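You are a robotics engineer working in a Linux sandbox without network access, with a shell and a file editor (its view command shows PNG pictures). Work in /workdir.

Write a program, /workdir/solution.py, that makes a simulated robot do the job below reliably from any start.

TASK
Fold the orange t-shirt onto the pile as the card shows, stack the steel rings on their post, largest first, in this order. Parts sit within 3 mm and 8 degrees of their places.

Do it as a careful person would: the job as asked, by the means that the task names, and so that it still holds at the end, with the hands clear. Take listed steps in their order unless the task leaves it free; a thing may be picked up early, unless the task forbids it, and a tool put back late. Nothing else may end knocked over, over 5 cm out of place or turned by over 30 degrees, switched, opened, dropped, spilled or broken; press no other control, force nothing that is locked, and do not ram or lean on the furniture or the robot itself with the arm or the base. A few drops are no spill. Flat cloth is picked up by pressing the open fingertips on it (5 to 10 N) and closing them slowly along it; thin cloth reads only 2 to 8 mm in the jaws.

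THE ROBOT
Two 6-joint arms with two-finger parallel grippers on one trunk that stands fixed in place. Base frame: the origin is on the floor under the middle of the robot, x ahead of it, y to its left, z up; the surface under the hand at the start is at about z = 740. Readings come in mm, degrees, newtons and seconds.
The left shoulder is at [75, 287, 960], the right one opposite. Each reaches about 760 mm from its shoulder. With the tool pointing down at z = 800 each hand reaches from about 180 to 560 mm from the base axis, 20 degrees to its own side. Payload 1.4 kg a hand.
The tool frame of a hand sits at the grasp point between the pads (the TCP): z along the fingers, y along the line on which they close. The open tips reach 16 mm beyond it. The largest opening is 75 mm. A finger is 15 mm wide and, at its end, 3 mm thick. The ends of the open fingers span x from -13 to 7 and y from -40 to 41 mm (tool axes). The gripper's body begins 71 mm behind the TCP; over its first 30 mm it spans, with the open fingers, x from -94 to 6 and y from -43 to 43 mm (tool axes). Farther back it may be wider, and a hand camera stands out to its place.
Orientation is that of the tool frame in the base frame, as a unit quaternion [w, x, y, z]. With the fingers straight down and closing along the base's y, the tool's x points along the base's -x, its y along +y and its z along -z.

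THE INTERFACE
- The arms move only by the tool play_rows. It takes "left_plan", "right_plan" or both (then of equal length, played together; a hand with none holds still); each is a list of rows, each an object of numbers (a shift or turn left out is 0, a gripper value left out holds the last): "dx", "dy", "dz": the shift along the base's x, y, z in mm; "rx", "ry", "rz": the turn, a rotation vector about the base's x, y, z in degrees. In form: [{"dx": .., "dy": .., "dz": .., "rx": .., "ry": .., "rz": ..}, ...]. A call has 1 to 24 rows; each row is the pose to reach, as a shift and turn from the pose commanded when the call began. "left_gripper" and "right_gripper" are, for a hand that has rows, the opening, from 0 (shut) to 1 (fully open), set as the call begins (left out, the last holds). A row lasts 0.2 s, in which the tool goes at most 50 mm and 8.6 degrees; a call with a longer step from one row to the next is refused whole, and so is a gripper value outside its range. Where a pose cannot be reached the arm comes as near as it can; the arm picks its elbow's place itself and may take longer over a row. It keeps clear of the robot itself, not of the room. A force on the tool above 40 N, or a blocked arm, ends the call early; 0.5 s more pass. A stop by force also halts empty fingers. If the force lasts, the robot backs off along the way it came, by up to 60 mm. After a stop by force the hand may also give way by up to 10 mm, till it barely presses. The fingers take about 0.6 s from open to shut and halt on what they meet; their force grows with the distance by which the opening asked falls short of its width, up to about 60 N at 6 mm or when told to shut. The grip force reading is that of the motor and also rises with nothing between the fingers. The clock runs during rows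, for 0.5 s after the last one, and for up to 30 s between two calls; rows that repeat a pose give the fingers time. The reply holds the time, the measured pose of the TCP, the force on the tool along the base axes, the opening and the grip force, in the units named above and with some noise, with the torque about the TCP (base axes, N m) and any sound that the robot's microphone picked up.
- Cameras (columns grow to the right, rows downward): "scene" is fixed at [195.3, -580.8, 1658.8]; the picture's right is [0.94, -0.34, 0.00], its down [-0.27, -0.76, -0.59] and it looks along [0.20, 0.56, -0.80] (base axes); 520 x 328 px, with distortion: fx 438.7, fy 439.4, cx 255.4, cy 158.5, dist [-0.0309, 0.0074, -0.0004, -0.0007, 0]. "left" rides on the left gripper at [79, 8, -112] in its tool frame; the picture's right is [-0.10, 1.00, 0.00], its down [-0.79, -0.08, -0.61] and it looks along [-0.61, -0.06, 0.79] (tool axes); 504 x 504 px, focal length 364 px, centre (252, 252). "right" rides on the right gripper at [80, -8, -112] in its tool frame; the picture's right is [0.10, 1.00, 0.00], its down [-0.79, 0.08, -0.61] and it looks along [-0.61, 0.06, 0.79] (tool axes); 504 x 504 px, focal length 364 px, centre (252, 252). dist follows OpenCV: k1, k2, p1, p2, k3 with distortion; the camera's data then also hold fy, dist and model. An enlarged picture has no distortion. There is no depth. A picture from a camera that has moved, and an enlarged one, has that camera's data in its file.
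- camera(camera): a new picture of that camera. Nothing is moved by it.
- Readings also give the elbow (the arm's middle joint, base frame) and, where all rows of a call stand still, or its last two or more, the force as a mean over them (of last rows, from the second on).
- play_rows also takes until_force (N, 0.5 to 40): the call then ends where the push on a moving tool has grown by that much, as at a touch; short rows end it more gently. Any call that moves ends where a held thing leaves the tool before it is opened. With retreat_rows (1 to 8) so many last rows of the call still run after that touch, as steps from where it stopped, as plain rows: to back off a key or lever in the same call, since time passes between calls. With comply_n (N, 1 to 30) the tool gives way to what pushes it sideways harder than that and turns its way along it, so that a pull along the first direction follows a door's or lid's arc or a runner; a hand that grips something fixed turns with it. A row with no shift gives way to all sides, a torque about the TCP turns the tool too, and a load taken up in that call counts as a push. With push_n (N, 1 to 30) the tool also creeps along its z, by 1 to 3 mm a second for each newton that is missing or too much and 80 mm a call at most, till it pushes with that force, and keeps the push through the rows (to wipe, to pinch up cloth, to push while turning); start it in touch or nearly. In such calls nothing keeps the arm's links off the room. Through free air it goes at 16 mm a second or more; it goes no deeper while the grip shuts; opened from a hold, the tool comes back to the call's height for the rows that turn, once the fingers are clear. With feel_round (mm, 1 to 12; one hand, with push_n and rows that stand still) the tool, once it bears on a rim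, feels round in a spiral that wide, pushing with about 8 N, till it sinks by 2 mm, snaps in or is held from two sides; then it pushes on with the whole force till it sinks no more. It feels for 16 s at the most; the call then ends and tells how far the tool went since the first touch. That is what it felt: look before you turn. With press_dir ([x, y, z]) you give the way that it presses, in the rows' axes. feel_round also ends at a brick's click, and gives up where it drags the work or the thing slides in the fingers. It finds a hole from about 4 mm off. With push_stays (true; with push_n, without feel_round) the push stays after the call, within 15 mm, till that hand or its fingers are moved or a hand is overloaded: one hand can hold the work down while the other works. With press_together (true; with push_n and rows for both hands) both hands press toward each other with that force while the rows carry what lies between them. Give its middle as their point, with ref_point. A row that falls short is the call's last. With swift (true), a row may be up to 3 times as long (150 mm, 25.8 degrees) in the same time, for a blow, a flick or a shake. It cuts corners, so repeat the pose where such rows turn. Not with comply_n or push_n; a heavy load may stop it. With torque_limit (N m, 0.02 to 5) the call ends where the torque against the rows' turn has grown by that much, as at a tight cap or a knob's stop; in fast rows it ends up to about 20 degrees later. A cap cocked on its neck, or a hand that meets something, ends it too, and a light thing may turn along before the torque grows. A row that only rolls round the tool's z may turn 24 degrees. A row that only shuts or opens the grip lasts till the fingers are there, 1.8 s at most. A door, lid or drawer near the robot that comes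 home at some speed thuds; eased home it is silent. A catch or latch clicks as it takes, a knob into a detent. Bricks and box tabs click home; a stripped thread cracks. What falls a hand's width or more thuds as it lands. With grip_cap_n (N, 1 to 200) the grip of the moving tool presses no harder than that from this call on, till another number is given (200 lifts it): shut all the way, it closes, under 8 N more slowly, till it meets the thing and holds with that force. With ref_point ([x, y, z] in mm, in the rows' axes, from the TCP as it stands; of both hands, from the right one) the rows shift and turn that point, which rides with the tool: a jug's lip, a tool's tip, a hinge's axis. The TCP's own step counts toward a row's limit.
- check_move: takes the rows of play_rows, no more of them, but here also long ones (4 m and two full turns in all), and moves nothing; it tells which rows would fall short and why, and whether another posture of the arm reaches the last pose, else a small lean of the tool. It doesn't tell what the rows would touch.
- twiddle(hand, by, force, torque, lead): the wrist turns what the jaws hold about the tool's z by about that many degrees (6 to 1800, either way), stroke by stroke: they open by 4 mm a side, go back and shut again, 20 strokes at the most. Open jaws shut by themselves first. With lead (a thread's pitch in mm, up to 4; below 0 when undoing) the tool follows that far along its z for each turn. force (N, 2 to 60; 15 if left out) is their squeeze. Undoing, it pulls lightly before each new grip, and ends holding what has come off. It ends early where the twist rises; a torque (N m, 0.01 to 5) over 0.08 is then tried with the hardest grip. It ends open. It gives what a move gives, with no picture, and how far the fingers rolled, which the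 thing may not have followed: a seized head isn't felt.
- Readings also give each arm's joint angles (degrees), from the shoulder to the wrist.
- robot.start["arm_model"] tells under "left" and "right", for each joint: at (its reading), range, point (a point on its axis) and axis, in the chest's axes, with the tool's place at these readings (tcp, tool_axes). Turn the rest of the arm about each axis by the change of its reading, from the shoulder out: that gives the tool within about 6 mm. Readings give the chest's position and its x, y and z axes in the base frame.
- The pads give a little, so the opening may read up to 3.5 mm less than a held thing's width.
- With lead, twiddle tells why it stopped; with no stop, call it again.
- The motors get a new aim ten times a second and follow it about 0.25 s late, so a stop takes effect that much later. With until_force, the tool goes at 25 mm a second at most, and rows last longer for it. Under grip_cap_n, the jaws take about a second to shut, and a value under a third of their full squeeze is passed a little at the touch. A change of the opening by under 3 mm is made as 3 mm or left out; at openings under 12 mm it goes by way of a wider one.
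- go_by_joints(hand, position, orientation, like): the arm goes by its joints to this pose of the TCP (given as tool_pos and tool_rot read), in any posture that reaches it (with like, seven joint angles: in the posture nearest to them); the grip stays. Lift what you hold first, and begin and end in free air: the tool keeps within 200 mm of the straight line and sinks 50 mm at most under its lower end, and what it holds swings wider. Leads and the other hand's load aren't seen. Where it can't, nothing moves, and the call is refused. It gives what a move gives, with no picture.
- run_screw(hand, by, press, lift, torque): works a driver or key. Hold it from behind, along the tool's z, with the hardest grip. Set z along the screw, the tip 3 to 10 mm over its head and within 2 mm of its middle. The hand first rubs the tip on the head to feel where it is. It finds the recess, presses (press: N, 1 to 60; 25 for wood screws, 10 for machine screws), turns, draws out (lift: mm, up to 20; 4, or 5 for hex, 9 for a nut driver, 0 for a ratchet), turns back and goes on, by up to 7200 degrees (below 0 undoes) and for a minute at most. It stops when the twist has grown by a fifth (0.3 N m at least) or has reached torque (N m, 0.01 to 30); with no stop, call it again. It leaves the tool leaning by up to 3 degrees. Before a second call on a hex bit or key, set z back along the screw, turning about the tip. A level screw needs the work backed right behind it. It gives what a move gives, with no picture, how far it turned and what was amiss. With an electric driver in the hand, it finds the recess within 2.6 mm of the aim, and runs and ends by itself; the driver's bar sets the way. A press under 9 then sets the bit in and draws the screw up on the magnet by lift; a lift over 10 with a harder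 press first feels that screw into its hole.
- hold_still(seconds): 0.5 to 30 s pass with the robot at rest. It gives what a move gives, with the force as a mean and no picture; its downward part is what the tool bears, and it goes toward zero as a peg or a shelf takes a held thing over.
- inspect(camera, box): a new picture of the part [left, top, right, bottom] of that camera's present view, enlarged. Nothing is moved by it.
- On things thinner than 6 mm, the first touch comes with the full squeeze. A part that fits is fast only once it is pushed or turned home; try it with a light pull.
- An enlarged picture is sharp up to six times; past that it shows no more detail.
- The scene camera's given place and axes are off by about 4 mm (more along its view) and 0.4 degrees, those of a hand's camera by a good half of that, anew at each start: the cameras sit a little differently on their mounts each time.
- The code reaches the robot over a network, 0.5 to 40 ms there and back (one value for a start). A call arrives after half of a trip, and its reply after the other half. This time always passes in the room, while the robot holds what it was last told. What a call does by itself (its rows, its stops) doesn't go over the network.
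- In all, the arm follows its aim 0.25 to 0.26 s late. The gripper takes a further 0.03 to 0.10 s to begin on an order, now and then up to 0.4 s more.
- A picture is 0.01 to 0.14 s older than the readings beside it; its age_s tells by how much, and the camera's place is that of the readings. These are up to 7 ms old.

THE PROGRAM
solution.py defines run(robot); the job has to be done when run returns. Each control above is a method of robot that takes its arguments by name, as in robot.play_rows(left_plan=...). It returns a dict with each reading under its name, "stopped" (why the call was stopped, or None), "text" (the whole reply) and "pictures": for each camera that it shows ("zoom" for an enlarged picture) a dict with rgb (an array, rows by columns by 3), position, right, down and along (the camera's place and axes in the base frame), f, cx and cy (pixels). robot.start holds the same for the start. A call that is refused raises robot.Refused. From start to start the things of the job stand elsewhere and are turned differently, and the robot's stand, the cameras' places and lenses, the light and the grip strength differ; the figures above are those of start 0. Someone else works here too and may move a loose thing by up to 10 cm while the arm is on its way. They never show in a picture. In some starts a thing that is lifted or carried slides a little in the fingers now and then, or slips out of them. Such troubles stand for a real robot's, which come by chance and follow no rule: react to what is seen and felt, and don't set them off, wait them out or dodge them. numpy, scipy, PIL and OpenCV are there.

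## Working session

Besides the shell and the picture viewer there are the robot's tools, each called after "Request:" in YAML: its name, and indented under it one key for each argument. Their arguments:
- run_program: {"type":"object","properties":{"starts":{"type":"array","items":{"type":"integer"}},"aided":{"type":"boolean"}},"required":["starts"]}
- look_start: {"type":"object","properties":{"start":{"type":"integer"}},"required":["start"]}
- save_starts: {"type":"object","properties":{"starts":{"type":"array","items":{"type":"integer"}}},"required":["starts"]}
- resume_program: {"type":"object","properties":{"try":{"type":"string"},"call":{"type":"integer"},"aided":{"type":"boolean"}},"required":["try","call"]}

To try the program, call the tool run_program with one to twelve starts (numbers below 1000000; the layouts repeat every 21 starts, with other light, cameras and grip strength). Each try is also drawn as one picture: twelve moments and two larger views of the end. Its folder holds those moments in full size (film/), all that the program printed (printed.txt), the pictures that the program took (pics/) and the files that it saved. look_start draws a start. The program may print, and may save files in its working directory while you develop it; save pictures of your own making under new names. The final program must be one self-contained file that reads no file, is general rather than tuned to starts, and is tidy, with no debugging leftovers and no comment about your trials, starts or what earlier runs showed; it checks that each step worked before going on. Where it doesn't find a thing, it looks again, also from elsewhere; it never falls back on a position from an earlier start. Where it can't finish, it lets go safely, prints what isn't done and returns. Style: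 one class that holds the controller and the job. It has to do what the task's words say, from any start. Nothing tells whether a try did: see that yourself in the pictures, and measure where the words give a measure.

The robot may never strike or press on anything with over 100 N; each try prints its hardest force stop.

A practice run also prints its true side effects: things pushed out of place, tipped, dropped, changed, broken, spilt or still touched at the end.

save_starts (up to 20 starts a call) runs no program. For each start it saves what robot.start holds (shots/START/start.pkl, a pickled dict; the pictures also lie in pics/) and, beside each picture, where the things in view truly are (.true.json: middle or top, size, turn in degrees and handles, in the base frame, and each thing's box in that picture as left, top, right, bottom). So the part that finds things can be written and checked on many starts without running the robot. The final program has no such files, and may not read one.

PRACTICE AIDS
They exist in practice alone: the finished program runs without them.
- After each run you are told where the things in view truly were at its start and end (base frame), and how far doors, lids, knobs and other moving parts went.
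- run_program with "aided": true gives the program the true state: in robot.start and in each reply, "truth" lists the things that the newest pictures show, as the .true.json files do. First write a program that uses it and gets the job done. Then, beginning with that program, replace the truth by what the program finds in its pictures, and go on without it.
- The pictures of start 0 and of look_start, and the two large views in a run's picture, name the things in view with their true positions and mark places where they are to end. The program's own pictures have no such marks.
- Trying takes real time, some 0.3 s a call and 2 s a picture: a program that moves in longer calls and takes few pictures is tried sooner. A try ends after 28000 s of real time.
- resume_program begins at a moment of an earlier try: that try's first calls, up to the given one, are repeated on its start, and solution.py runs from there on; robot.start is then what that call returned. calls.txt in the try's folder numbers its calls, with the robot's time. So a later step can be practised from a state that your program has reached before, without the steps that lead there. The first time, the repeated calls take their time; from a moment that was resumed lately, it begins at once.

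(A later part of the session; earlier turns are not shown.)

Request:
run_program:
  starts: [7014,7016,7017,7018,7019,7022,7023,7024,7025,7026,7028,7030]

```text
start 7014: the program ran to its end; ended at 513 s after 319 calls; force stops 0; side effects: none; picture: runs/044_start7014/film.png
truly, at the start (base frame, mm): orange t-shirt middle [415.0, 296.0, 742.0], its own corners (two of the hem, then the upper outer ends) [[185.0, 127.0, 742.0], [182.0, 460.0, 742.0], [527.0, 550.0, 743.0], [533.0, 45.0, 743.0]], the middle of its top edge [618.0, 298.0, 742.0], 100% lying open; large ballast ring middle [538.0, -168.0, 746.0], turned -92.0 degrees; medium ballast ring middle [569.0, -41.0, 746.0], turned -77.0 degrees; small ballast ring middle [487.0, -257.0, 746.0], turned 135.0 degrees; tiny ballast ring middle [605.0, -239.0, 746.0], turned 64.0 degrees; brown carton left bottom flap middle [250.0, -560.0, 748.0], turned to 0.0 degrees (shut 90.0, open 0.0); probe box middle [230.0, -360.0, 755.0], turned -87.0 degrees; brown carton left wall middle [335.0, -560.0, 748.0], turned to 2.0 degrees (shut 90.0, open 0.0); brown carton front bottom flap middle [246.0, -595.0, 742.0], turned to 0.0 degrees (shut 90.0, open 0.0); gauge block box middle [320.0, -360.0, 754.0], turned -94.0 degrees; brown carton middle [335.0, -595.0, 742.0], turned -90.0 degrees; load cell box middle [410.0, -360.0, 760.0], turned -85.0 degrees; brown carton left top flap middle [420.0, -560.0, 748.0], turned to 0.0 degrees (shut 90.0, open 0.0); brown carton front top flap middle [424.0, -595.0, 742.0], turned to 0.0 degrees (shut 90.0, open 0.0); folded orange t-shirt middle [288.0, -175.0, 771.0], turned -87.0 degrees; folded orange t-shirt middle [299.0, -170.0,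 750.0], turned -90.0 degrees
truly, at the end (base frame, mm): orange t-shirt middle [294.0, -180.0, 795.0], its own corners (two of the hem, then the upper outer ends) [[390.0, -127.0, 789.0], [373.0, -237.0, 786.0], [333.0, -127.0, 794.0], [316.0, -247.0, 806.0]], the middle of its top edge [391.0, -180.0, 783.0], 24% lying open; large ballast ring middle [480.0, -82.0, 754.0], turned -98.0 degrees; medium ballast ring middle [480.0, -82.0, 766.0], turned 124.0 degrees; small ballast ring middle [480.0, -82.0, 778.0], turned 77.0 degrees; tiny ballast ring middle [480.0, -82.0, 790.0], turned -94.0 degrees; probe box middle [230.0, -360.0, 755.0], turned -87.0 degrees; gauge block box middle [320.0, -360.0, 754.0], turned -94.0 degrees; folded orange t-shirt middle [287.0, -175.0, 771.0], turned -87.0 degrees; load cell box middle [410.0, -360.0, 760.0], turned -85.0 degrees; folded orange t-shirt middle [299.0, -170.0, 750.0], turned -90.0 degrees; brown carton left bottom flap middle [250.0, -560.0, 748.0], turned to 0.0 degrees (shut 90.0, open 0.0); brown carton left wall middle [335.0, -560.0, 748.0], turned to 2.0 degrees (shut 90.0, open 0.0); address label middle [560.0, -380.0, 815.0], turned -90.0 degrees; brown carton front bottom flap middle [246.0, -595.0, 742.0], turned to 0.0 degrees (shut 90.0, open 0.0); brown carton left top flap middle [420.0, -560.0, 748.0], turned to 0.0 degrees (shut 90.0, open 0.0); brown carton middle [335.0, -595.0, 742.0], turned -90.0 degrees
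truly, parts that move: brown carton left bottom flap turns from 90 (shut) to 0 (open) degrees: 0 at the start, 0 to 0 on the way, 0 at the end; brown carton left wall turns from 90 (shut) to 0 (open) degrees: 2 at the start, 2 to 2 on the way, 2 at the end; brown carton front bottom flap turns from 90 (shut) to 0 (open) degrees: 0 at the start, 0 to 0 on the way, 0 at the end; brown carton left top flap turns from 90 (shut) to 0 (open) degrees: 0 at the start, 0 to 0 on the way, 0 at the end; brown carton front top flap turns from 90 (shut) to 0 (open) degrees: 0 at the start, 0 to 0 on the way, 0 at the end; brown carton back bottom flap turns from 90 (shut) to 0 (open) degrees: 0 at the start, 0 to 0 on the way, 0 at the end; brown carton back wall turns from 90 (shut) to 0 (open) degrees: 178 at the start, 178 to 178 on the way, 178 at the end; brown carton back top flap turns from 90 (shut) to 0 (open) degrees: 0 at the start, 0 to 0 on the way, 0 at the end

start 7016: the program ran to its end; ended at 489 s after 310 calls; force stops 0; side effects: none; picture: runs/044_start7016/film.png
truly, at the start (base frame, mm): orange t-shirt middle [416.0, 297.0, 742.0], its own corners (two of the hem, then the upper outer ends) [[206.0, 103.0, 742.0], [166.0, 434.0, 742.0], [499.0, 561.0, 743.0], [561.0, 60.0, 743.0]], the middle of its top edge [617.0, 322.0, 742.0], 100% lying open; large ballast ring middle [490.0, -164.0, 746.0], turned -93.0 degrees; medium ballast ring middle [565.0, -47.0, 746.0], turned 99.0 degrees; small ballast ring middle [403.0, 33.0, 746.0], turned -107.0 degrees; tiny ballast ring middle [533.0, -235.0, 746.0], turned 107.0 degrees; probe box middle [230.0, -360.0, 755.0], turned -87.0 degrees; brown carton left bottom flap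 middle [250.0, -560.0, 748.0], turned to 0.0 degrees (shut 90.0, open 0.0); gauge block box middle [320.0, -360.0, 754.0], turned -94.0 degrees; brown carton left wall middle [335.0, -560.0, 748.0], turned to 2.0 degrees (shut 90.0, open 0.0); brown carton front bottom flap middle [246.0, -595.0, 742.0], turned to 0.0 degrees (shut 90.0, open 0.0); brown carton middle [335.0, -595.0, 742.0], turned -90.0 degrees; load cell box middle [410.0, -360.0, 760.0], turned -85.0 degrees; brown carton left top flap middle [420.0, -560.0, 748.0], turned to 0.0 degrees (shut 90.0, open 0.0); brown carton front top flap middle [424.0, -595.0, 742.0], turned to 0.0 degrees (shut 90.0, open 0.0); address label middle [560.0, -380.0, 815.0], turned -90.0 degrees; folded orange t-shirt middle [288.0, -162.0, 771.0], turned -86.0 degrees
truly, at the end (base frame, mm): orange t-shirt middle [292.0, -158.0, 795.0], its own corners (two of the hem, then the upper outer ends) [[369.0, -93.0, 784.0], [361.0, -215.0, 787.0], [346.0, -133.0, 787.0], [314.0, -183.0, 798.0]], the middle of its top edge [406.0, -156.0, 771.0], 26% lying open; large ballast ring middle [480.0, -82.0, 754.0], turned -79.0 degrees; medium ballast ring middle [480.0, -82.0, 766.0], turned 18.0 degrees; small ballast ring middle [479.0, -82.0, 778.0], turned 178.0 degrees; tiny ballast ring middle [480.0, -82.0, 790.0], turned 10.0 degrees; probe box middle [230.0, -360.0, 755.0], turned -87.0 degrees; gauge block box middle [320.0, -360.0, 754.0], turned -94.0 degrees; load cell box middle [410.0, -360.0, 760.0], turned -85.0 degrees; folded orange t-shirt middle [287.0, -162.0, 771.0], turned -86.0 degrees; folded orange t-shirt middle [300.0, -155.0, 750.0], turned -88.0 degrees; brown carton left bottom flap middle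 [250.0, -560.0, 748.0], turned to 0.0 degrees (shut 90.0, open 0.0); brown carton left wall middle [335.0, -560.0, 748.0], turned to 2.0 degrees (shut 90.0, open 0.0); address label middle [560.0, -380.0, 815.0], turned -90.0 degrees; brown carton front bottom flap middle [246.0, -595.0, 742.0], turned to 0.0 degrees (shut 90.0, open 0.0); brown carton left top flap middle [420.0, -560.0, 748.0], turned to 0.0 degrees (shut 90.0, open 0.0); brown carton middle [335.0, -595.0, 742.0], turned -90.0 degrees
truly, parts that move: brown carton left bottom flap turns from 90 (shut) to 0 (open) degrees: 0 at the start, 0 to 0 on the way, 0 at the end; brown carton left wall turns from 90 (shut) to 0 (open) degrees: 2 at the start, 2 to 2 on the way, 2 at the end; brown carton front bottom flap turns from 90 (shut) to 0 (open) degrees: 0 at the start, 0 to 0 on the way, 0 at the end; brown carton left top flap turns from 90 (shut) to 0 (open) degrees: 0 at the start, 0 to 0 on the way, 0 at the end; brown carton front top flap turns from 90 (shut) to 0 (open) degrees: 0 at the start, 0 to 0 on the way, 0 at the end; brown carton back bottom flap turns from 90 (shut) to 0 (open) degrees: 0 at the start, 0 to 0 on the way, 0 at the end; brown carton back wall turns from 90 (shut) to 0 (open) degrees: 178 at the start, 178 to 178 on the way, 178 at the end; brown carton back top flap turns from 90 (shut) to 0 (open) degrees: 0 at the start, 0 to 0 on the way, 0 at the end

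start 7017: the program ran to its end; ended at 528 s after 327 calls; force stops 1, the hardest at 40 N; side effects: none; picture: runs/044_start7017/film.png
truly, at the start (base frame, mm): orange t-shirt middle [422.0, 296.0, 742.0], its own corners (two of the hem, then the upper outer ends) [[202.0, 114.0, 742.0], [180.0, 446.0, 742.0], [519.0, 555.0, 743.0], [553.0, 51.0, 743.0]], the middle of its top edge [624.0, 309.0, 742.0], 100% lying open; large ballast ring middle [537.0, -164.0, 746.0], turned -82.0 degrees; medium ballast ring middle [558.0, -43.0, 746.0], turned 98.0 degrees; small ballast ring middle [642.0, -273.0, 746.0], turned 107.0 degrees; tiny ballast ring middle [483.0, -242.0, 746.0], turned 168.0 degrees; brown carton left bottom flap middle [250.0, -560.0, 748.0], turned to 0.0 degrees (shut 90.0, open 0.0); probe box middle [230.0, -360.0, 755.0], turned -87.0 degrees; brown carton left wall middle [335.0, -560.0, 748.0], turned to 2.0 degrees (shut 90.0, open 0.0); brown carton front bottom flap middle [246.0, -595.0, 742.0], turned to 0.0 degrees (shut 90.0, open 0.0); gauge block box middle [320.0, -360.0, 754.0], turned -94.0 degrees; brown carton middle [335.0, -595.0, 742.0], turned -90.0 degrees; brown carton left top flap middle [420.0, -560.0, 748.0], turned to 0.0 degrees (shut 90.0, open 0.0); load cell box middle [410.0, -360.0, 760.0], turned -85.0 degrees; brown carton front top flap middle [424.0, -595.0, 742.0], turned to 0.0 degrees (shut 90.0, open 0.0); brown carton back bottom flap middle [246.0, -745.0, 751.0], turned to 0.0 degrees (shut 90.0, open 0.0); folded orange t-shirt middle [300.0, -141.0, 771.0], turned -90.0 degrees
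truly, at the end (base frame, mm): orange t-shirt middle [315.0, -132.0, 794.0], its own corners (two of the hem, then the upper outer ends) [[401.0, -95.0, 787.0], [388.0, -209.0, 788.0], [361.0, -91.0, 792.0], [355.0, -171.0, 793.0]], the middle of its top edge [418.0, -147.0, 785.0], 24% lying open; large ballast ring middle [480.0, -82.0, 754.0], turned 91.0 degrees; medium ballast ring middle [480.0, -82.0, 766.0], turned 36.0 degrees; small ballast ring middle [480.0, -82.0, 778.0], turned 68.0 degrees; tiny ballast ring middle [480.0, -82.0, 790.0], turned -89.0 degrees; probe box middle [230.0, -360.0, 755.0], turned -87.0 degrees; gauge block box middle [320.0, -360.0, 754.0], turned -94.0 degrees; load cell box middle [410.0, -360.0, 760.0], turned -85.0 degrees; folded orange t-shirt middle [309.0, -139.0, 771.0], turned -94.0 degrees; folded orange t-shirt middle [317.0, -140.0, 750.0], turned -96.0 degrees; brown carton left bottom flap middle [250.0, -560.0, 748.0], turned to 0.0 degrees (shut 90.0, open 0.0); brown carton left wall middle [335.0, -560.0, 748.0], turned to 2.0 degrees (shut 90.0, open 0.0); address label middle [560.0, -380.0, 815.0], turned -90.0 degrees; brown carton front bottom flap middle [246.0, -595.0, 742.0], turned to 0.0 degrees (shut 90.0, open 0.0); brown carton left top flap middle [420.0, -560.0, 748.0], turned to 0.0 degrees (shut 90.0, open 0.0); brown carton middle [335.0, -595.0, 742.0], turned -90.0 degrees
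truly, parts that move: brown carton left bottom flap turns from 90 (shut) to 0 (open) degrees: 0 at the start, 0 to 0 on the way, 0 at the end; brown carton left wall turns from 90 (shut) to 0 (open) degrees: 2 at the start, 2 to 2 on the way, 2 at the end; brown carton front bottom flap turns from 90 (shut) to 0 (open) degrees: 0 at the start, 0 to 0 on the way, 0 at the end; brown carton left top flap turns from 90 (shut) to 0 (open) degrees: 0 at the start, 0 to 0 on the way, 0 at the end; brown carton front top flap turns from 90 (shut) to 0 (open) degrees: 0 at the start, 0 to 0 on the way, 0 at the end; brown carton back bottom flap turns from 90 (shut) to 0 (open) degrees: 0 at the start, 0 to 0 on the way, 0 at the end; brown carton back wall turns from 90 (shut) to 0 (open) degrees: 178 at the start, 178 to 178 on the way, 178 at the end; brown carton back top flap turns from 90 (shut) to 0 (open) degrees: 0 at the start, 0 to 0 on the way, 0 at the end

start 7018: the program ran to its end; ended at 782 s after 408 calls; force stops 0; side effects: none; picture: runs/044_start7018/film.png
truly, at the start (base frame, mm): orange t-shirt middle [446.0, 180.0, 742.0], its own corners (two of the hem, then the upper outer ends) [[228.0, -4.0, 742.0], [203.0, 328.0, 742.0], [542.0, 440.0, 743.0], [580.0, -63.0, 743.0]], the middle of its top edge [648.0, 195.0, 742.0], 100% lying open; large ballast ring middle [530.0, -280.0, 746.0], turned -90.0 degrees; medium ballast ring middle [640.0, -116.0, 746.0], turned 70.0 degrees; small ballast ring middle [604.0, -237.0, 746.0], turned 67.0 degrees; tiny ballast ring middle [541.0, -378.0, 746.0], turned 68.0 degrees; probe box middle [280.0, -460.0, 755.0], turned -87.0 degrees; gauge block box middle [370.0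, -460.0, 754.0], turned -94.0 degrees; brown carton left bottom flap middle [300.0, -660.0, 748.0], turned to 0.0 degrees (shut 90.0, open 0.0); brown carton front bottom flap middle [296.0, -695.0, 742.0], turned to 0.0 degrees (shut 90.0, open 0.0); brown carton left wall middle [385.0, -660.0, 748.0], turned to 2.0 degrees (shut 90.0, open 0.0); load cell box middle [460.0, -460.0, 760.0], turned -85.0 degrees; brown carton middle [385.0, -695.0, 742.0], turned -90.0 degrees; folded orange t-shirt middle [341.0, -236.0, 771.0], turned -87.0 degrees; folded orange t-shirt middle [352.0, -230.0, 750.0], turned -90.0 degrees; brown carton left top flap middle [470.0, -660.0, 748.0], turned to 0.0 degrees (shut 90.0, open 0.0); brown carton front top flap middle [474.0, -695.0, 742.0], turned to 0.0 degrees (shut 90.0, open 0.0)
truly, at the end (base frame, mm): orange t-shirt middle [342.0, -218.0, 795.0], its own corners (two of the hem, then the upper outer ends) [[436.0, -178.0, 788.0], [409.0, -277.0, 788.0], [374.0, -153.0, 792.0], [369.0, -280.0, 801.0]], the middle of its top edge [452.0, -223.0, 783.0], 26% lying open; large ballast ring middle [530.0, -182.0, 754.0], turned 180.0 degrees; medium ballast ring middle [529.0, -182.0, 766.0], turned -96.0 degrees; small ballast ring middle [529.0, -182.0, 778.0], turned 153.0 degrees; tiny ballast ring middle [530.0, -182.0, 790.0], turned -94.0 degrees; folded orange t-shirt middle [341.0, -236.0, 771.0], turned -87.0 degrees; probe box middle [280.0, -460.0, 755.0], turned -87.0 degrees; folded orange t-shirt middle [352.0, -230.0, 750.0], turned -90.0 degrees; gauge block box middle [370.0, -460.0, 754.0], turned -94.0 degrees; load cell box middle [460.0, -460.0, 760.0], turned -85.0 degrees; brown carton left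 bottom flap middle [300.0, -660.0, 748.0], turned to 0.0 degrees (shut 90.0, open 0.0); address label middle [610.0, -480.0, 815.0], turned -90.0 degrees; brown carton left wall middle [385.0, -660.0, 748.0], turned to 2.0 degrees (shut 90.0, open 0.0); brown carton front bottom flap middle [296.0, -695.0, 742.0], turned to 0.0 degrees (shut 90.0, open 0.0); label feeder middle [636.0, -480.0, 777.0], turned -90.0 degrees; brown carton middle [385.0, -695.0, 742.0], turned -90.0 degrees
truly, parts that move: brown carton left bottom flap turns from 90 (shut) to 0 (open) degrees: 0 at the start, 0 to 0 on the way, 0 at the end; brown carton front bottom flap turns from 90 (shut) to 0 (open) degrees: 0 at the start, 0 to 0 on the way, 0 at the end; brown carton left wall turns from 90 (shut) to 0 (open) degrees: 2 at the start, 2 to 2 on the way, 2 at the end; brown carton left top flap turns from 90 (shut) to 0 (open) degrees: 0 at the start, 0 to 0 on the way, 0 at the end; brown carton front top flap turns from 90 (shut) to 0 (open) degrees: 0 at the start, 0 to 0 on the way, 0 at the end; brown carton back bottom flap turns from 90 (shut) to 0 (open) degrees: 0 at the start, 0 to 0 on the way, 0 at the end; brown carton back top flap turns from 90 (shut) to 0 (open) degrees: 0 at the start, 0 to 0 on the way, 0 at the end; brown carton back wall turns from 90 (shut) to 0 (open) degrees: 178 at the start, 178 to 178 on the way, 178 at the end
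Not done: stacking the rings (the 31 mm ring is not on the post).

start 7019: the program ran to its end; ended at 569 s after 346 calls; force stops 0; side effects: none; picture: runs/044_start7019/film.png
truly, at the start (base frame, mm): orange t-shirt middle [458.0, 316.0, 742.0], its own corners (two of the hem, then the upper outer ends) [[232.0, 142.0, 742.0], [221.0, 475.0, 742.0], [564.0, 572.0, 743.0], [581.0, 68.0, 743.0]], the middle of its top edge [661.0, 323.0, 742.0], 100% lying open; large ballast ring middle [480.0, -180.0, 746.0], turned -90.0 degrees; medium ballast ring middle [602.0, -74.0, 746.0], turned 22.0 degrees; small ballast ring middle [553.0, -212.0, 746.0], turned 129.0 degrees; tiny ballast ring middle [671.0, -268.0, 746.0], turned 53.0 degrees; brown carton left bottom flap middle [250.0, -560.0, 748.0], turned to 0.0 degrees (shut 90.0, open 0.0); probe box middle [230.0, -360.0, 755.0], turned -87.0 degrees; brown carton left wall middle [335.0, -560.0, 748.0], turned to 2.0 degrees (shut 90.0, open 0.0); brown carton front bottom flap middle [246.0, -595.0, 742.0], turned to 0.0 degrees (shut 90.0, open 0.0); gauge block box middle [320.0, -360.0, 754.0], turned -94.0 degrees; brown carton middle [335.0, -595.0, 742.0], turned -90.0 degrees; load cell box middle [410.0, -360.0, 760.0], turned -85.0 degrees; brown carton left top flap middle [420.0, -560.0, 748.0], turned to 0.0 degrees (shut 90.0, open 0.0); folded orange t-shirt middle [285.0, -98.0, 771.0], turned -88.0 degrees; brown carton front top flap middle [424.0, -595.0, 742.0], turned to 0.0 degrees (shut 90.0, open 0.0); folded orange t-shirt middle [295.0, -94.0, 750.0], turned -91.0 degrees
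truly, at the end (base frame, mm): orange t-shirt middle [275.0, -101.0, 795.0], its own corners (two of the hem, then the upper outer ends) [[363.0, -45.0, 788.0], [373.0, -147.0, 799.0], [310.0, -48.0, 796.0], [300.0, -158.0, 801.0]], the middle of its top edge [373.0, -95.0, 794.0], 24% lying open; large ballast ring middle [480.0, -82.0, 754.0], turned -99.0 degrees; medium ballast ring middle [479.0, -82.0, 766.0], turned 167.0 degrees; small ballast ring middle [479.0, -82.0, 778.0], turned -34.0 degrees; tiny ballast ring middle [479.0, -82.0, 790.0], turned -56.0 degrees; probe box middle [230.0, -360.0, 755.0], turned -87.0 degrees; gauge block box middle [320.0, -360.0, 754.0], turned -94.0 degrees; load cell box middle [410.0, -360.0, 760.0], turned -85.0 degrees; folded orange t-shirt middle [285.0, -98.0, 771.0], turned -88.0 degrees; brown carton left bottom flap middle [250.0, -560.0, 748.0], turned to 0.0 degrees (shut 90.0, open 0.0); brown carton left wall middle [335.0, -560.0, 748.0], turned to 2.0 degrees (shut 90.0, open 0.0); folded orange t-shirt middle [295.0, -94.0, 750.0], turned -91.0 degrees; address label middle [560.0, -380.0, 815.0], turned -90.0 degrees; brown carton front bottom flap middle [246.0, -595.0, 742.0], turned to 0.0 degrees (shut 90.0, open 0.0); brown carton left top flap middle [420.0, -560.0, 748.0], turned to 0.0 degrees (shut 90.0, open 0.0); brown carton middle [335.0, -595.0, 742.0], turned -90.0 degrees
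truly, parts that move: brown carton left bottom flap turns from 90 (shut) to 0 (open) degrees: 0 at the start, 0 to 0 on the way, 0 at the end; brown carton left wall turns from 90 (shut) to 0 (open) degrees: 2 at the start, 2 to 2 on the way, 2 at the end; brown carton front bottom flap turns from 90 (shut) to 0 (open) degrees: 0 at the start, 0 to 0 on the way, 0 at the end; brown carton left top flap turns from 90 (shut) to 0 (open) degrees: 0 at the start, 0 to 0 on the way, 0 at the end; brown carton front top flap turns from 90 (shut) to 0 (open) degrees: 0 at the start, 0 to 0 on the way, 0 at the end; brown carton back bottom flap turns from 90 (shut) to 0 (open) degrees: 0 at the start, 0 to 0 on the way, 0 at the end; brown carton back wall turns from 90 (shut) to 0 (open) degrees: 178 at the start, 178 to 178 on the way, 178 at the end

start 7022: the program ran to its end; ended at 602 s after 377 calls; force stops 0; side effects: none; picture: runs/044_start7022/film.png
truly, at the start (base frame, mm): orange t-shirt middle [410.0, 299.0, 742.0], its own corners (two of the hem, then the upper outer ends) [[194.0, 113.0, 742.0], [165.0, 444.0, 742.0], [502.0, 560.0, 743.0], [546.0, 57.0, 743.0]], the middle of its top edge [612.0, 316.0, 742.0], 100% lying open; large ballast ring middle [578.0, -137.0, 746.0], turned 79.0 degrees; medium ballast ring middle [623.0, 83.0, 746.0], turned -89.0 degrees; small ballast ring middle [494.0, -263.0, 746.0], turned -98.0 degrees; tiny ballast ring middle [567.0, -254.0, 746.0], turned -172.0 degrees; brown carton left bottom flap middle [250.0, -560.0, 748.0], turned to 0.0 degrees (shut 90.0, open 0.0); probe box middle [230.0, -360.0, 755.0], turned -87.0 degrees; gauge block box middle [320.0, -360.0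, 754.0], turned -94.0 degrees; brown carton left wall middle [335.0, -560.0, 748.0], turned to 2.0 degrees (shut 90.0, open 0.0); brown carton front bottom flap middle [246.0, -595.0, 742.0], turned to 0.0 degrees (shut 90.0, open 0.0); brown carton middle [335.0, -595.0, 742.0], turned -90.0 degrees; load cell box middle [410.0, -360.0, 760.0], turned -85.0 degrees; brown carton left top flap middle [420.0, -560.0, 748.0], turned to 0.0 degrees (shut 90.0, open 0.0); brown carton front top flap middle [424.0, -595.0, 742.0], turned to 0.0 degrees (shut 90.0, open 0.0); address label middle [560.0, -380.0, 815.0], turned -90.0 degrees; brown carton back bottom flap middle [246.0, -745.0, 751.0], turned to 0.0 degrees (shut 90.0, open 0.0)
truly, at the end (base frame, mm): orange t-shirt middle [290.0, -153.0, 796.0], its own corners (two of the hem, then the upper outer ends) [[384.0, -104.0, 787.0], [374.0, -211.0, 787.0], [321.0, -98.0, 797.0], [321.0, -211.0, 796.0]], the middle of its top edge [389.0, -141.0, 791.0], 24% lying open; large ballast ring middle [480.0, -82.0, 754.0], turned -92.0 degrees; medium ballast ring middle [480.0, -82.0, 766.0], turned 80.0 degrees; small ballast ring middle [481.0, -82.0, 778.0], turned -177.0 degrees; tiny ballast ring middle [480.0, -82.0, 790.0], turned 73.0 degrees; probe box middle [230.0, -360.0, 755.0], turned -87.0 degrees; gauge block box middle [320.0, -360.0, 754.0], turned -94.0 degrees; load cell box middle [410.0, -360.0, 760.0], turned -85.0 degrees; folded orange t-shirt middle [296.0, -151.0, 771.0], turned -90.0 degrees; folded orange t-shirt middle [307.0, -148.0, 750.0], turned -93.0 degrees; brown carton left bottom flap middle [250.0, -560.0, 748.0], turned to 0.0 degrees (shut 90.0, open 0.0); brown carton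 left wall middle [335.0, -560.0, 748.0], turned to 2.0 degrees (shut 90.0, open 0.0); address label middle [560.0, -380.0, 815.0], turned -90.0 degrees; brown carton front bottom flap middle [246.0, -595.0, 742.0], turned to 0.0 degrees (shut 90.0, open 0.0); brown carton left top flap middle [420.0, -560.0, 748.0], turned to 0.0 degrees (shut 90.0, open 0.0); brown carton middle [335.0, -595.0, 742.0], turned -90.0 degrees
truly, parts that move: brown carton left bottom flap turns from 90 (shut) to 0 (open) degrees: 0 at the start, 0 to 0 on the way, 0 at the end; brown carton left wall turns from 90 (shut) to 0 (open) degrees: 2 at the start, 2 to 2 on the way, 2 at the end; brown carton front bottom flap turns from 90 (shut) to 0 (open) degrees: 0 at the start, 0 to 0 on the way, 0 at the end; brown carton left top flap turns from 90 (shut) to 0 (open) degrees: 0 at the start, 0 to 0 on the way, 0 at the end; brown carton front top flap turns from 90 (shut) to 0 (open) degrees: 0 at the start, 0 to 0 on the way, 0 at the end; brown carton back bottom flap turns from 90 (shut) to 0 (open) degrees: 0 at the start, 0 to 0 on the way, 0 at the end

start 7023: the program ran to its end; ended at 596 s after 318 calls; force stops 0; side effects: none; picture: runs/044_start7023/film.png
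truly, at the start (base frame, mm): orange t-shirt middle [412.0, 244.0, 742.0], its own corners (two of the hem, then the upper outer ends) [[181.0, 77.0, 742.0], [181.0, 410.0, 742.0], [527.0, 496.0, 743.0], [527.0, -8.0, 743.0]], the middle of its top edge [615.0, 244.0, 742.0], 100% lying open; large ballast ring middle [488.0, -303.0, 746.0], turned 11.0 degrees; medium ballast ring middle [598.0, -114.0, 746.0], turned 55.0 degrees; small ballast ring middle [600.0, -321.0, 746.0], turned -139.0 degrees; tiny ballast ring middle [522.0, -193.0, 746.0], turned 9.0 degrees; folded orange t-shirt middle [289.0, -177.0, 771.0], turned -85.0 degrees; folded orange t-shirt middle [301.0, -170.0, 750.0], turned -88.0 degrees; gauge block box middle [320.0, -410.0, 754.0], turned -94.0 degrees; load cell box middle [410.0, -410.0, 760.0], turned -85.0 degrees; address label middle [560.0, -430.0, 815.0], turned -90.0 degrees; label feeder middle [586.0, -430.0, 777.0], turned -90.0 degrees; brown carton left wall middle [335.0, -610.0, 748.0], turned to 2.0 degrees (shut 90.0, open 0.0); brown carton left top flap middle [420.0, -610.0, 748.0], turned to 0.0 degrees (shut 90.0, open 0.0); brown carton left bottom flap middle [250.0, -610.0, 748.0], turned to 0.0 degrees (shut 90.0, open 0.0); folding card middle [740.0, -171.0, 834.0], turned -94.0 degrees
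truly, at the end (base frame, mm): orange t-shirt middle [283.0, -174.0, 795.0], its own corners (two of the hem, then the upper outer ends) [[375.0, -130.0, 788.0], [361.0, -243.0, 787.0], [322.0, -109.0, 794.0], [306.0, -239.0, 802.0]], the middle of its top edge [389.0, -164.0, 785.0], 24% lying open; large ballast ring middle [481.0, -132.0, 754.0], turned -27.0 degrees; medium ballast ring middle [480.0, -132.0, 766.0], turned -100.0 degrees; small ballast ring middle [430.0, -19.0, 760.0], turned -137.0 degrees; tiny ballast ring middle [522.0, -193.0, 746.0], turned 9.0 degrees; probe box middle [230.0, -410.0, 755.0], turned -87.0 degrees; gauge block box middle [320.0, -410.0, 754.0], turned -94.0 degrees; folded orange t-shirt middle [288.0, -177.0, 771.0], turned -85.0 degrees; load cell box middle [410.0, -410.0, 760.0], turned -85.0 degrees; folded orange t-shirt middle [301.0, -170.0, 750.0], turned -88.0 degrees; address label middle [560.0, -430.0, 815.0], turned -90.0 degrees; brown carton left bottom flap middle [250.0, -610.0, 748.0], turned to 0.0 degrees (shut 90.0, open 0.0); brown carton left wall middle [335.0, -610.0, 748.0], turned to 2.0 degrees (shut 90.0, open 0.0); label feeder middle [586.0, -430.0, 777.0], turned -90.0 degrees; brown carton left top flap middle [420.0, -610.0, 748.0], turned to 0.0 degrees (shut 90.0, open 0.0); brown carton front bottom flap middle [246.0, -645.0, 742.0], turned to 0.0 degrees (shut 90.0, open 0.0)
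truly, parts that move: brown carton left wall turns from 90 (shut) to 0 (open) degrees: 2 at the start, 2 to 2 on the way, 2 at the end; brown carton left top flap turns from 90 (shut) to 0 (open) degrees: 0 at the start, 0 to 0 on the way, 0 at the end; brown carton left bottom flap turns from 90 (shut) to 0 (open) degrees: 0 at the start, 0 to 0 on the way, 0 at the end; brown carton front bottom flap turns from 90 (shut) to 0 (open) degrees: 0 at the start, 0 to 0 on the way, 0 at the end; brown carton back bottom flap turns from 90 (shut) to 0 (open) degrees: 0 at the start, 0 to 0 on the way, 0 at the end; brown carton back wall turns from 90 (shut) to 0 (open) degrees: 178 at the start, 178 to 178 on the way, 178 at the end; brown carton front top flap turns from 90 (shut) to 0 (open) degrees: 0 at the start, 0 to 0 on the way, 0 at the end
Not done: stacking the rings (the 40 mm ring is not on the post).

start 7024: the program ran to its end; ended at 458 s after 289 calls; force stops 0; side effects: none; picture: runs/044_start7024/film.png
truly, at the start (base frame, mm): orange t-shirt middle [420.0, 280.0, 742.0], its own corners (two of the hem, then the upper outer ends) [[200.0, 98.0, 742.0], [178.0, 431.0, 742.0], [518.0, 539.0, 743.0], [551.0, 35.0, 743.0]], the middle of its top edge [622.0, 293.0, 742.0], 100% lying open; large ballast ring middle [503.0, -189.0, 746.0], turned -78.0 degrees; medium ballast ring middle [591.0, -197.0, 746.0], turned -132.0 degrees; small ballast ring middle [607.0, -20.0, 746.0], turned -10.0 degrees; tiny ballast ring middle [414.0, 36.0, 746.0], turned 160.0 degrees; probe box middle [230.0, -360.0, 755.0], turned -87.0 degrees; gauge block box middle [320.0, -360.0, 754.0], turned -94.0 degrees; brown carton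 left bottom flap middle [250.0, -560.0, 748.0], turned to 0.0 degrees (shut 90.0, open 0.0); brown carton left wall middle [335.0, -560.0, 748.0], turned to 2.0 degrees (shut 90.0, open 0.0); brown carton front bottom flap middle [246.0, -595.0, 742.0], turned to 0.0 degrees (shut 90.0, open 0.0); load cell box middle [410.0, -360.0, 760.0], turned -85.0 degrees; brown carton middle [335.0, -595.0, 742.0], turned -90.0 degrees; brown carton left top flap middle [420.0, -560.0, 748.0], turned to 0.0 degrees (shut 90.0, open 0.0); brown carton front top flap middle [424.0, -595.0, 742.0], turned to 0.0 degrees (shut 90.0, open 0.0); address label middle [560.0, -380.0, 815.0], turned -90.0 degrees; brown carton back bottom flap middle [246.0, -745.0, 751.0], turned to 0.0 degrees (shut 90.0, open 0.0)
truly, at the end (base frame, mm): orange t-shirt middle [278.0, -142.0, 795.0], its own corners (two of the hem, then the upper outer ends) [[376.0, -93.0, 788.0], [359.0, -188.0, 793.0], [296.0, -73.0, 799.0], [305.0, -194.0, 798.0]], the middle of its top edge [375.0, -132.0, 798.0], 25% lying open; large ballast ring middle [481.0, -82.0, 754.0], turned -148.0 degrees; medium ballast ring middle [480.0, -81.0, 766.0], turned 88.0 degrees; small ballast ring middle [604.0, -24.0, 746.0], turned -11.0 degrees; tiny ballast ring middle [414.0, 36.0, 746.0], turned 160.0 degrees; probe box middle [230.0, -360.0, 755.0], turned -87.0 degrees; gauge block box middle [320.0, -360.0, 754.0], turned -94.0 degrees; load cell box middle [410.0, -360.0, 760.0], turned -85.0 degrees; folded orange t-shirt middle [285.0, -147.0, 771.0], turned -90.0 degrees; folded orange t-shirt middle [295.0, -144.0, 750.0], turned -92.0 degrees; brown carton left bottom flap middle [250.0, -560.0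, 748.0], turned to 0.0 degrees (shut 90.0, open 0.0); brown carton left wall middle [335.0, -560.0, 748.0], turned to 2.0 degrees (shut 90.0, open 0.0); address label middle [560.0, -380.0, 815.0], turned -90.0 degrees; brown carton front bottom flap middle [246.0, -595.0, 742.0], turned to 0.0 degrees (shut 90.0, open 0.0); brown carton left top flap middle [420.0, -560.0, 748.0], turned to 0.0 degrees (shut 90.0, open 0.0); brown carton middle [335.0, -595.0, 742.0], turned -90.0 degrees
truly, parts that move: brown carton left bottom flap turns from 90 (shut) to 0 (open) degrees: 0 at the start, 0 to 0 on the way, 0 at the end; brown carton left wall turns from 90 (shut) to 0 (open) degrees: 2 at the start, 2 to 2 on the way, 2 at the end; brown carton front bottom flap turns from 90 (shut) to 0 (open) degrees: 0 at the start, 0 to 0 on the way, 0 at the end; brown carton left top flap turns from 90 (shut) to 0 (open) degrees: 0 at the start, 0 to 0 on the way, 0 at the end; brown carton front top flap turns from 90 (shut) to 0 (open) degrees: 0 at the start, 0 to 0 on the way, 0 at the end; brown carton back bottom flap turns from 90 (shut) to 0 (open) degrees: 0 at the start, 0 to 0 on the way, 0 at the end; brown carton back wall turns from 90 (shut) to 0 (open) degrees: 178 at the start, 178 to 178 on the way, 178 at the end
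Not done: stacking the rings (no free place to take a ring afresh).

start 7025: the program ran to its end; ended at 527 s after 333 calls; force stops 0; side effects: none; picture: runs/044_start7025/film.png
truly, at the start (base frame, mm): orange t-shirt middle [424.0, 228.0, 742.0], its own corners (two of the hem, then the upper outer ends) [[204.0, 46.0, 742.0], [182.0, 378.0, 742.0], [522.0, 487.0, 743.0], [555.0, -17.0, 743.0]], the middle of its top edge [626.0, 241.0, 742.0], 100% lying open; large ballast ring middle [491.0, -247.0, 746.0], turned -111.0 degrees; medium ballast ring middle [591.0, -194.0, 746.0], turned -174.0 degrees; small ballast ring middle [594.0, -305.0, 746.0], turned -123.0 degrees; tiny ballast ring middle [521.0, -316.0, 746.0], turned -101.0 degrees; probe box middle [230.0, -460.0, 755.0], turned -87.0 degrees; gauge block box middle [320.0, -460.0, 754.0], turned -94.0 degrees; brown carton left bottom flap middle [250.0, -660.0, 748.0], turned to 0.0 degrees (shut 90.0, open 0.0); load cell box middle [410.0, -460.0, 760.0], turned -85.0 degrees; brown carton left wall middle [335.0, -660.0, 748.0], turned to 2.0 degrees (shut 90.0, open 0.0); brown carton front bottom flap middle [246.0, -695.0, 742.0], turned to 0.0 degrees (shut 90.0, open 0.0); brown carton middle [335.0, -695.0, 742.0], turned -90.0 degrees; folded orange t-shirt middle [293.0, -240.0, 771.0], turned -88.0 degrees; brown carton left top flap middle [420.0, -660.0, 748.0], turned to 0.0 degrees (shut 90.0, open 0.0); folded orange t-shirt middle [303.0, -235.0, 750.0], turned -90.0 degrees; brown carton front top flap middle [424.0, -695.0, 742.0], turned to 0.0 degrees (shut 90.0, open 0.0)
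truly, at the end (base frame, mm): orange t-shirt middle [281.0, -240.0, 796.0], its own corners (two of the hem, then the upper outer ends) [[386.0, -191.0, 789.0], [353.0, -273.0, 787.0], [309.0, -177.0, 792.0], [308.0, -299.0, 803.0]], the middle of its top edge [383.0, -232.0, 786.0], 23% lying open; large ballast ring middle [480.0, -182.0, 754.0], turned -42.0 degrees; medium ballast ring middle [480.0, -182.0, 766.0], turned 150.0 degrees; small ballast ring middle [480.0, -182.0, 778.0], turned -125.0 degrees; tiny ballast ring middle [480.0, -182.0, 790.0], turned -84.0 degrees; folded orange t-shirt middle [293.0, -240.0, 771.0], turned -88.0 degrees; folded orange t-shirt middle [303.0, -235.0, 750.0], turned -90.0 degrees; probe box middle [230.0, -460.0, 755.0], turned -87.0 degrees; gauge block box middle [320.0, -460.0, 754.0], turned -94.0 degrees; load cell box middle [410.0, -460.0, 760.0], turned -85.0 degrees; address label middle [560.0, -480.0, 815.0], turned -90.0 degrees; label feeder middle [586.0, -480.0, 777.0], turned -90.0 degrees; brown carton left top flap middle [420.0, -660.0, 748.0], turned to 0.0 degrees (shut 90.0, open 0.0)
truly, parts that move: brown carton left bottom flap turns from 90 (shut) to 0 (open) degrees: 0 at the start, 0 to 0 on the way, 0 at the end; brown carton left wall turns from 90 (shut) to 0 (open) degrees: 2 at the start, 2 to 2 on the way, 2 at the end; brown carton front bottom flap turns from 90 (shut) to 0 (open) degrees: 0 at the start, 0 to 0 on the way, 0 at the end; brown carton left top flap turns from 90 (shut) to 0 (open) degrees: 0 at the start, 0 to 0 on the way, 0 at the end; brown carton front top flap turns from 90 (shut) to 0 (open) degrees: 0 at the start, 0 to 0 on the way, 0 at the end

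start 7026: the program ran to its end; ended at 510 s after 313 calls; force stops 0; side effects: none; picture: runs/044_start7026/film.png
truly, at the start (base frame, mm): orange t-shirt middle [418.0, 310.0, 742.0], its own corners (two of the hem, then the upper outer ends) [[199.0, 127.0, 742.0], [175.0, 460.0, 742.0], [514.0, 571.0, 743.0], [551.0, 67.0, 743.0]], the middle of its top edge [620.0, 325.0, 742.0], 100% lying open; large ballast ring middle [514.0, -241.0, 746.0], turned -34.0 degrees; medium ballast ring middle [600.0, -14.0, 746.0], turned 71.0 degrees; small ballast ring middle [494.0, -150.0, 746.0], turned 54.0 degrees; tiny ballast ring middle [592.0, -126.0, 746.0], turned 91.0 degrees; probe box middle [230.0, -360.0, 755.0], turned -87.0 degrees; brown carton left bottom flap middle [250.0, -560.0, 748.0], turned to 0.0 degrees (shut 90.0, open 0.0); gauge block box middle [320.0, -360.0, 754.0], turned -94.0 degrees; brown carton left wall middle [335.0, -560.0, 748.0], turned to 2.0 degrees (shut 90.0, open 0.0); brown carton front bottom flap middle [246.0, -595.0, 742.0], turned to 0.0 degrees (shut 90.0, open 0.0); folded orange t-shirt middle [284.0, -126.0, 771.0], turned -90.0 degrees; load cell box middle [410.0, -360.0, 760.0], turned -85.0 degrees; brown carton middle [335.0, -595.0, 742.0], turned -90.0 degrees; folded orange t-shirt middle [294.0, -123.0, 750.0], turned -92.0 degrees; brown carton left top flap middle [420.0, -560.0, 748.0], turned to 0.0 degrees (shut 90.0, open 0.0); brown carton front top flap middle [424.0, -595.0, 742.0], turned to 0.0 degrees (shut 90.0, open 0.0)
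truly, at the end (base frame, mm): orange t-shirt middle [288.0, -111.0, 795.0], its own corners (two of the hem, then the upper outer ends) [[388.0, -89.0, 790.0], [348.0, -166.0, 788.0], [304.0, -46.0, 795.0], [316.0, -160.0, 801.0]], the middle of its top edge [383.0, -123.0, 789.0], 24% lying open; large ballast ring middle [479.0, -82.0, 754.0], turned -135.0 degrees; medium ballast ring middle [479.0, -82.0, 766.0], turned -112.0 degrees; small ballast ring middle [479.0, -82.0, 778.0], turned 61.0 degrees; tiny ballast ring middle [480.0, -82.0, 790.0], turned -95.0 degrees; probe box middle [230.0, -360.0, 755.0], turned -87.0 degrees; gauge block box middle [320.0, -360.0, 754.0], turned -94.0 degrees; load cell box middle [410.0, -360.0, 760.0], turned -85.0 degrees; folded orange t-shirt middle [283.0, -126.0, 771.0], turned -90.0 degrees; folded orange t-shirt middle [294.0, -123.0, 750.0], turned -92.0 degrees; brown carton left bottom flap middle [250.0, -560.0, 748.0], turned to 0.0 degrees (shut 90.0, open 0.0); brown carton left wall middle [335.0, -560.0, 748.0], turned to 2.0 degrees (shut 90.0, open 0.0); address label middle [560.0, -380.0, 815.0], turned -90.0 degrees; brown carton front bottom flap middle [246.0, -595.0, 742.0], turned to 0.0 degrees (shut 90.0, open 0.0); brown carton left top flap middle [420.0, -560.0, 748.0], turned to 0.0 degrees (shut 90.0, open 0.0); brown carton middle [335.0, -595.0, 742.0], turned -90.0 degrees
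truly, parts that move: brown carton left bottom flap turns from 90 (shut) to 0 (open) degrees: 0 at the start, 0 to 0 on the way, 0 at the end; brown carton left wall turns from 90 (shut) to 0 (open) degrees: 2 at the start, 2 to 2 on the way, 2 at the end; brown carton front bottom flap turns from 90 (shut) to 0 (open) degrees: 0 at the start, 0 to 0 on the way, 0 at the end; brown carton left top flap turns from 90 (shut) to 0 (open) degrees: 0 at the start, 0 to 0 on the way, 0 at the end; brown carton front top flap turns from 90 (shut) to 0 (open) degrees: 0 at the start, 0 to 0 on the way, 0 at the end; brown carton back bottom flap turns from 90 (shut) to 0 (open) degrees: 0 at the start, 0 to 0 on the way, 0 at the end; brown carton back wall turns from 90 (shut) to 0 (open) degrees: 178 at the start, 178 to 178 on the way, 178 at the end; brown carton back top flap turns from 90 (shut) to 0 (open) degrees: 0 at the start, 0 to 0 on the way, 0 at the end

start 7028: the program ran to its end; ended at 608 s after 373 calls; force stops 0; side effects: none; picture: runs/044_start7028/film.png
truly, at the start (base frame, mm): orange t-shirt middle [409.0, 221.0, 742.0], its own corners (two of the hem, then the upper outer ends) [[189.0, 40.0, 742.0], [167.0, 373.0, 742.0], [507.0, 481.0, 743.0], [540.0, -23.0, 743.0]], the middle of its top edge [611.0, 234.0, 742.0], 100% lying open; large ballast ring middle [552.0, -105.0, 746.0], turned 111.0 degrees; medium ballast ring middle [530.0, -307.0, 746.0], turned 14.0 degrees; small ballast ring middle [604.0, -299.0, 746.0], turned 34.0 degrees; tiny ballast ring middle [606.0, -206.0, 746.0], turned -111.0 degrees; probe box middle [230.0, -410.0, 755.0], turned -87.0 degrees; gauge block box middle [320.0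, -410.0, 754.0], turned -94.0 degrees; brown carton left bottom flap middle [250.0, -610.0, 748.0], turned to 0.0 degrees (shut 90.0, open 0.0); brown carton left wall middle [335.0, -610.0, 748.0], turned to 2.0 degrees (shut 90.0, open 0.0); brown carton front bottom flap middle [246.0, -645.0, 742.0], turned to 0.0 degrees (shut 90.0, open 0.0); load cell box middle [410.0, -410.0, 760.0], turned -85.0 degrees; brown carton middle [335.0, -645.0, 742.0], turned -90.0 degrees; brown carton left top flap middle [420.0, -610.0, 748.0], turned to 0.0 degrees (shut 90.0, open 0.0); folded orange t-shirt middle [290.0, -202.0, 771.0], turned -89.0 degrees; folded orange t-shirt middle [300.0, -198.0, 750.0], turned -92.0 degrees; brown carton front top flap middle [424.0, -645.0, 742.0], turned to 0.0 degrees (shut 90.0, open 0.0)
truly, at the end (base frame, mm): orange t-shirt middle [277.0, -210.0, 795.0], its own corners (two of the hem, then the upper outer ends) [[358.0, -165.0, 790.0], [369.0, -223.0, 803.0], [311.0, -172.0, 806.0], [308.0, -233.0, 804.0]], the middle of its top edge [380.0, -220.0, 801.0], 24% lying open; large ballast ring middle [480.0, -132.0, 754.0], turned -22.0 degrees; medium ballast ring middle [481.0, -132.0, 766.0], turned -58.0 degrees; small ballast ring middle [480.0, -132.0, 778.0], turned 115.0 degrees; tiny ballast ring middle [480.0, -132.0, 790.0], turned 154.0 degrees; probe box middle [230.0, -410.0, 755.0], turned -87.0 degrees; folded orange t-shirt middle [290.0, -202.0, 771.0], turned -89.0 degrees; gauge block box middle [320.0, -410.0, 754.0], turned -94.0 degrees; folded orange t-shirt middle [300.0, -198.0, 750.0], turned -92.0 degrees; load cell box middle [410.0, -410.0, 760.0], turned -85.0 degrees; address label middle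 [560.0, -430.0, 815.0], turned -90.0 degrees; brown carton left bottom flap middle [250.0, -610.0, 748.0], turned to 0.0 degrees (shut 90.0, open 0.0); brown carton left wall middle [335.0, -610.0, 748.0], turned to 2.0 degrees (shut 90.0, open 0.0); label feeder middle [586.0, -430.0, 777.0], turned -90.0 degrees; brown carton left top flap middle [420.0, -610.0, 748.0], turned to 0.0 degrees (shut 90.0, open 0.0); brown carton front bottom flap middle [246.0, -645.0, 742.0], turned to 0.0 degrees (shut 90.0, open 0.0)
truly, parts that move: brown carton left bottom flap turns from 90 (shut) to 0 (open) degrees: 0 at the start, 0 to 0 on the way, 0 at the end; brown carton left wall turns from 90 (shut) to 0 (open) degrees: 2 at the start, 2 to 2 on the way, 2 at the end; brown carton front bottom flap turns from 90 (shut) to 0 (open) degrees: 0 at the start, 0 to 0 on the way, 0 at the end; brown carton left top flap turns from 90 (shut) to 0 (open) degrees: 0 at the start, 0 to 0 on the way, 0 at the end; brown carton front top flap turns from 90 (shut) to 0 (open) degrees: 0 at the start, 0 to 0 on the way, 0 at the end; brown carton back bottom flap turns from 90 (shut) to 0 (open) degrees: 0 at the start, 0 to 0 on the way, 0 at the end; brown carton back wall turns from 90 (shut) to 0 (open) degrees: 178 at the start, 178 to 178 on the way, 178 at the end; brown carton back top flap turns from 90 (shut) to 0 (open) degrees: 0 at the start, 0 to 0 on the way, 0 at the end

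start 7030: the program ran to its end; ended at 546 s after 343 calls; force stops 0; side effects: none; picture: runs/044_start7030/film.png
truly, at the start (base frame, mm): orange t-shirt middle [435.0, 258.0, 742.0], its own corners (two of the hem, then the upper outer ends) [[214.0, 78.0, 742.0], [194.0, 410.0, 742.0], [534.0, 517.0, 743.0], [566.0, 14.0, 743.0]], the middle of its top edge [637.0, 271.0, 742.0], 100% lying open; large ballast ring middle [538.0, -285.0, 746.0], turned -8.0 degrees; medium ballast ring middle [595.0, -79.0, 746.0], turned -169.0 degrees; small ballast ring middle [619.0, -290.0, 746.0], turned -112.0 degrees; tiny ballast ring middle [569.0, -182.0, 746.0], turned 118.0 degrees; probe box middle [230.0, -410.0, 755.0], turned -87.0 degrees; gauge block box middle [320.0, -410.0, 754.0], turned -94.0 degrees; brown carton left bottom flap middle [250.0, -610.0, 748.0], turned to 0.0 degrees (shut 90.0, open 0.0); brown carton left wall middle [335.0, -610.0, 748.0], turned to 2.0 degrees (shut 90.0, open 0.0); brown carton front bottom flap middle [246.0, -645.0, 742.0], turned to 0.0 degrees (shut 90.0, open 0.0); load cell box middle [410.0, -410.0, 760.0], turned -85.0 degrees; brown carton middle [335.0, -645.0, 742.0], turned -90.0 degrees; brown carton left top flap middle [420.0, -610.0, 748.0], turned to 0.0 degrees (shut 90.0, open 0.0); brown carton front top flap middle [424.0, -645.0, 742.0], turned to 0.0 degrees (shut 90.0, open 0.0); folded orange t-shirt middle [297.0, -204.0, 771.0], turned -89.0 degrees; folded orange t-shirt middle [307.0, -200.0, 750.0], turned -92.0 degrees
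truly, at the end (base frame, mm): orange t-shirt middle [283.0, -188.0, 795.0], its own corners (two of the hem, then the upper outer ends) [[392.0, -154.0, 792.0], [341.0, -237.0, 787.0], [305.0, -131.0, 791.0], [304.0, -182.0, 792.0]], the middle of its top edge [382.0, -201.0, 784.0], 25% lying open; large ballast ring middle [480.0, -132.0, 754.0], turned -6.0 degrees; medium ballast ring middle [479.0, -132.0, 766.0], turned 56.0 degrees; small ballast ring middle [480.0, -133.0, 778.0], turned -130.0 degrees; tiny ballast ring middle [480.0, -133.0, 790.0], turned -136.0 degrees; probe box middle [230.0, -410.0, 755.0], turned -87.0 degrees; gauge block box middle [320.0, -410.0, 754.0], turned -94.0 degrees; folded orange t-shirt middle [296.0, -204.0, 771.0], turned -89.0 degrees; folded orange t-shirt middle [307.0, -200.0, 750.0], turned -92.0 degrees; load cell box middle [410.0, -410.0, 760.0], turned -85.0 degrees; address label middle [560.0, -430.0, 815.0], turned -90.0 degrees; brown carton left bottom flap middle [250.0, -610.0, 748.0], turned to 0.0 degrees (shut 90.0, open 0.0); brown carton left wall middle [335.0, -610.0, 748.0], turned to 2.0 degrees (shut 90.0, open 0.0); brown carton left top flap middle [420.0, -610.0, 748.0], turned to 0.0 degrees (shut 90.0, open 0.0); brown carton front bottom flap middle [246.0, -645.0, 742.0], turned to 0.0 degrees (shut 90.0, open 0.0); label feeder middle [586.0, -430.0, 777.0], turned -90.0 degrees
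truly, parts that move: brown carton left bottom flap turns from 90 (shut) to 0 (open) degrees: 0 at the start, 0 to 0 on the way, 0 at the end; brown carton left wall turns from 90 (shut) to 0 (open) degrees: 2 at the start, 2 to 2 on the way, 2 at the end; brown carton front bottom flap turns from 90 (shut) to 0 (open) degrees: 0 at the start, 0 to 0 on the way, 0 at the end; brown carton left top flap turns from 90 (shut) to 0 (open) degrees: 0 at the start, 0 to 0 on the way, 0 at the end; brown carton front top flap turns from 90 (shut) to 0 (open) degrees: 0 at the start, 0 to 0 on the way, 0 at the end; brown carton back bottom flap turns from 90 (shut) to 0 (open) degrees: 0 at the start, 0 to 0 on the way, 0 at the end; brown carton back wall turns from 90 (shut) to 0 (open) degrees: 178 at the start, 178 to 178 on the way, 178 at the end; brown carton back top flap turns from 90 (shut) to 0 (open) degrees: 0 at the start, 0 to 0 on the way, 0 at the end
```

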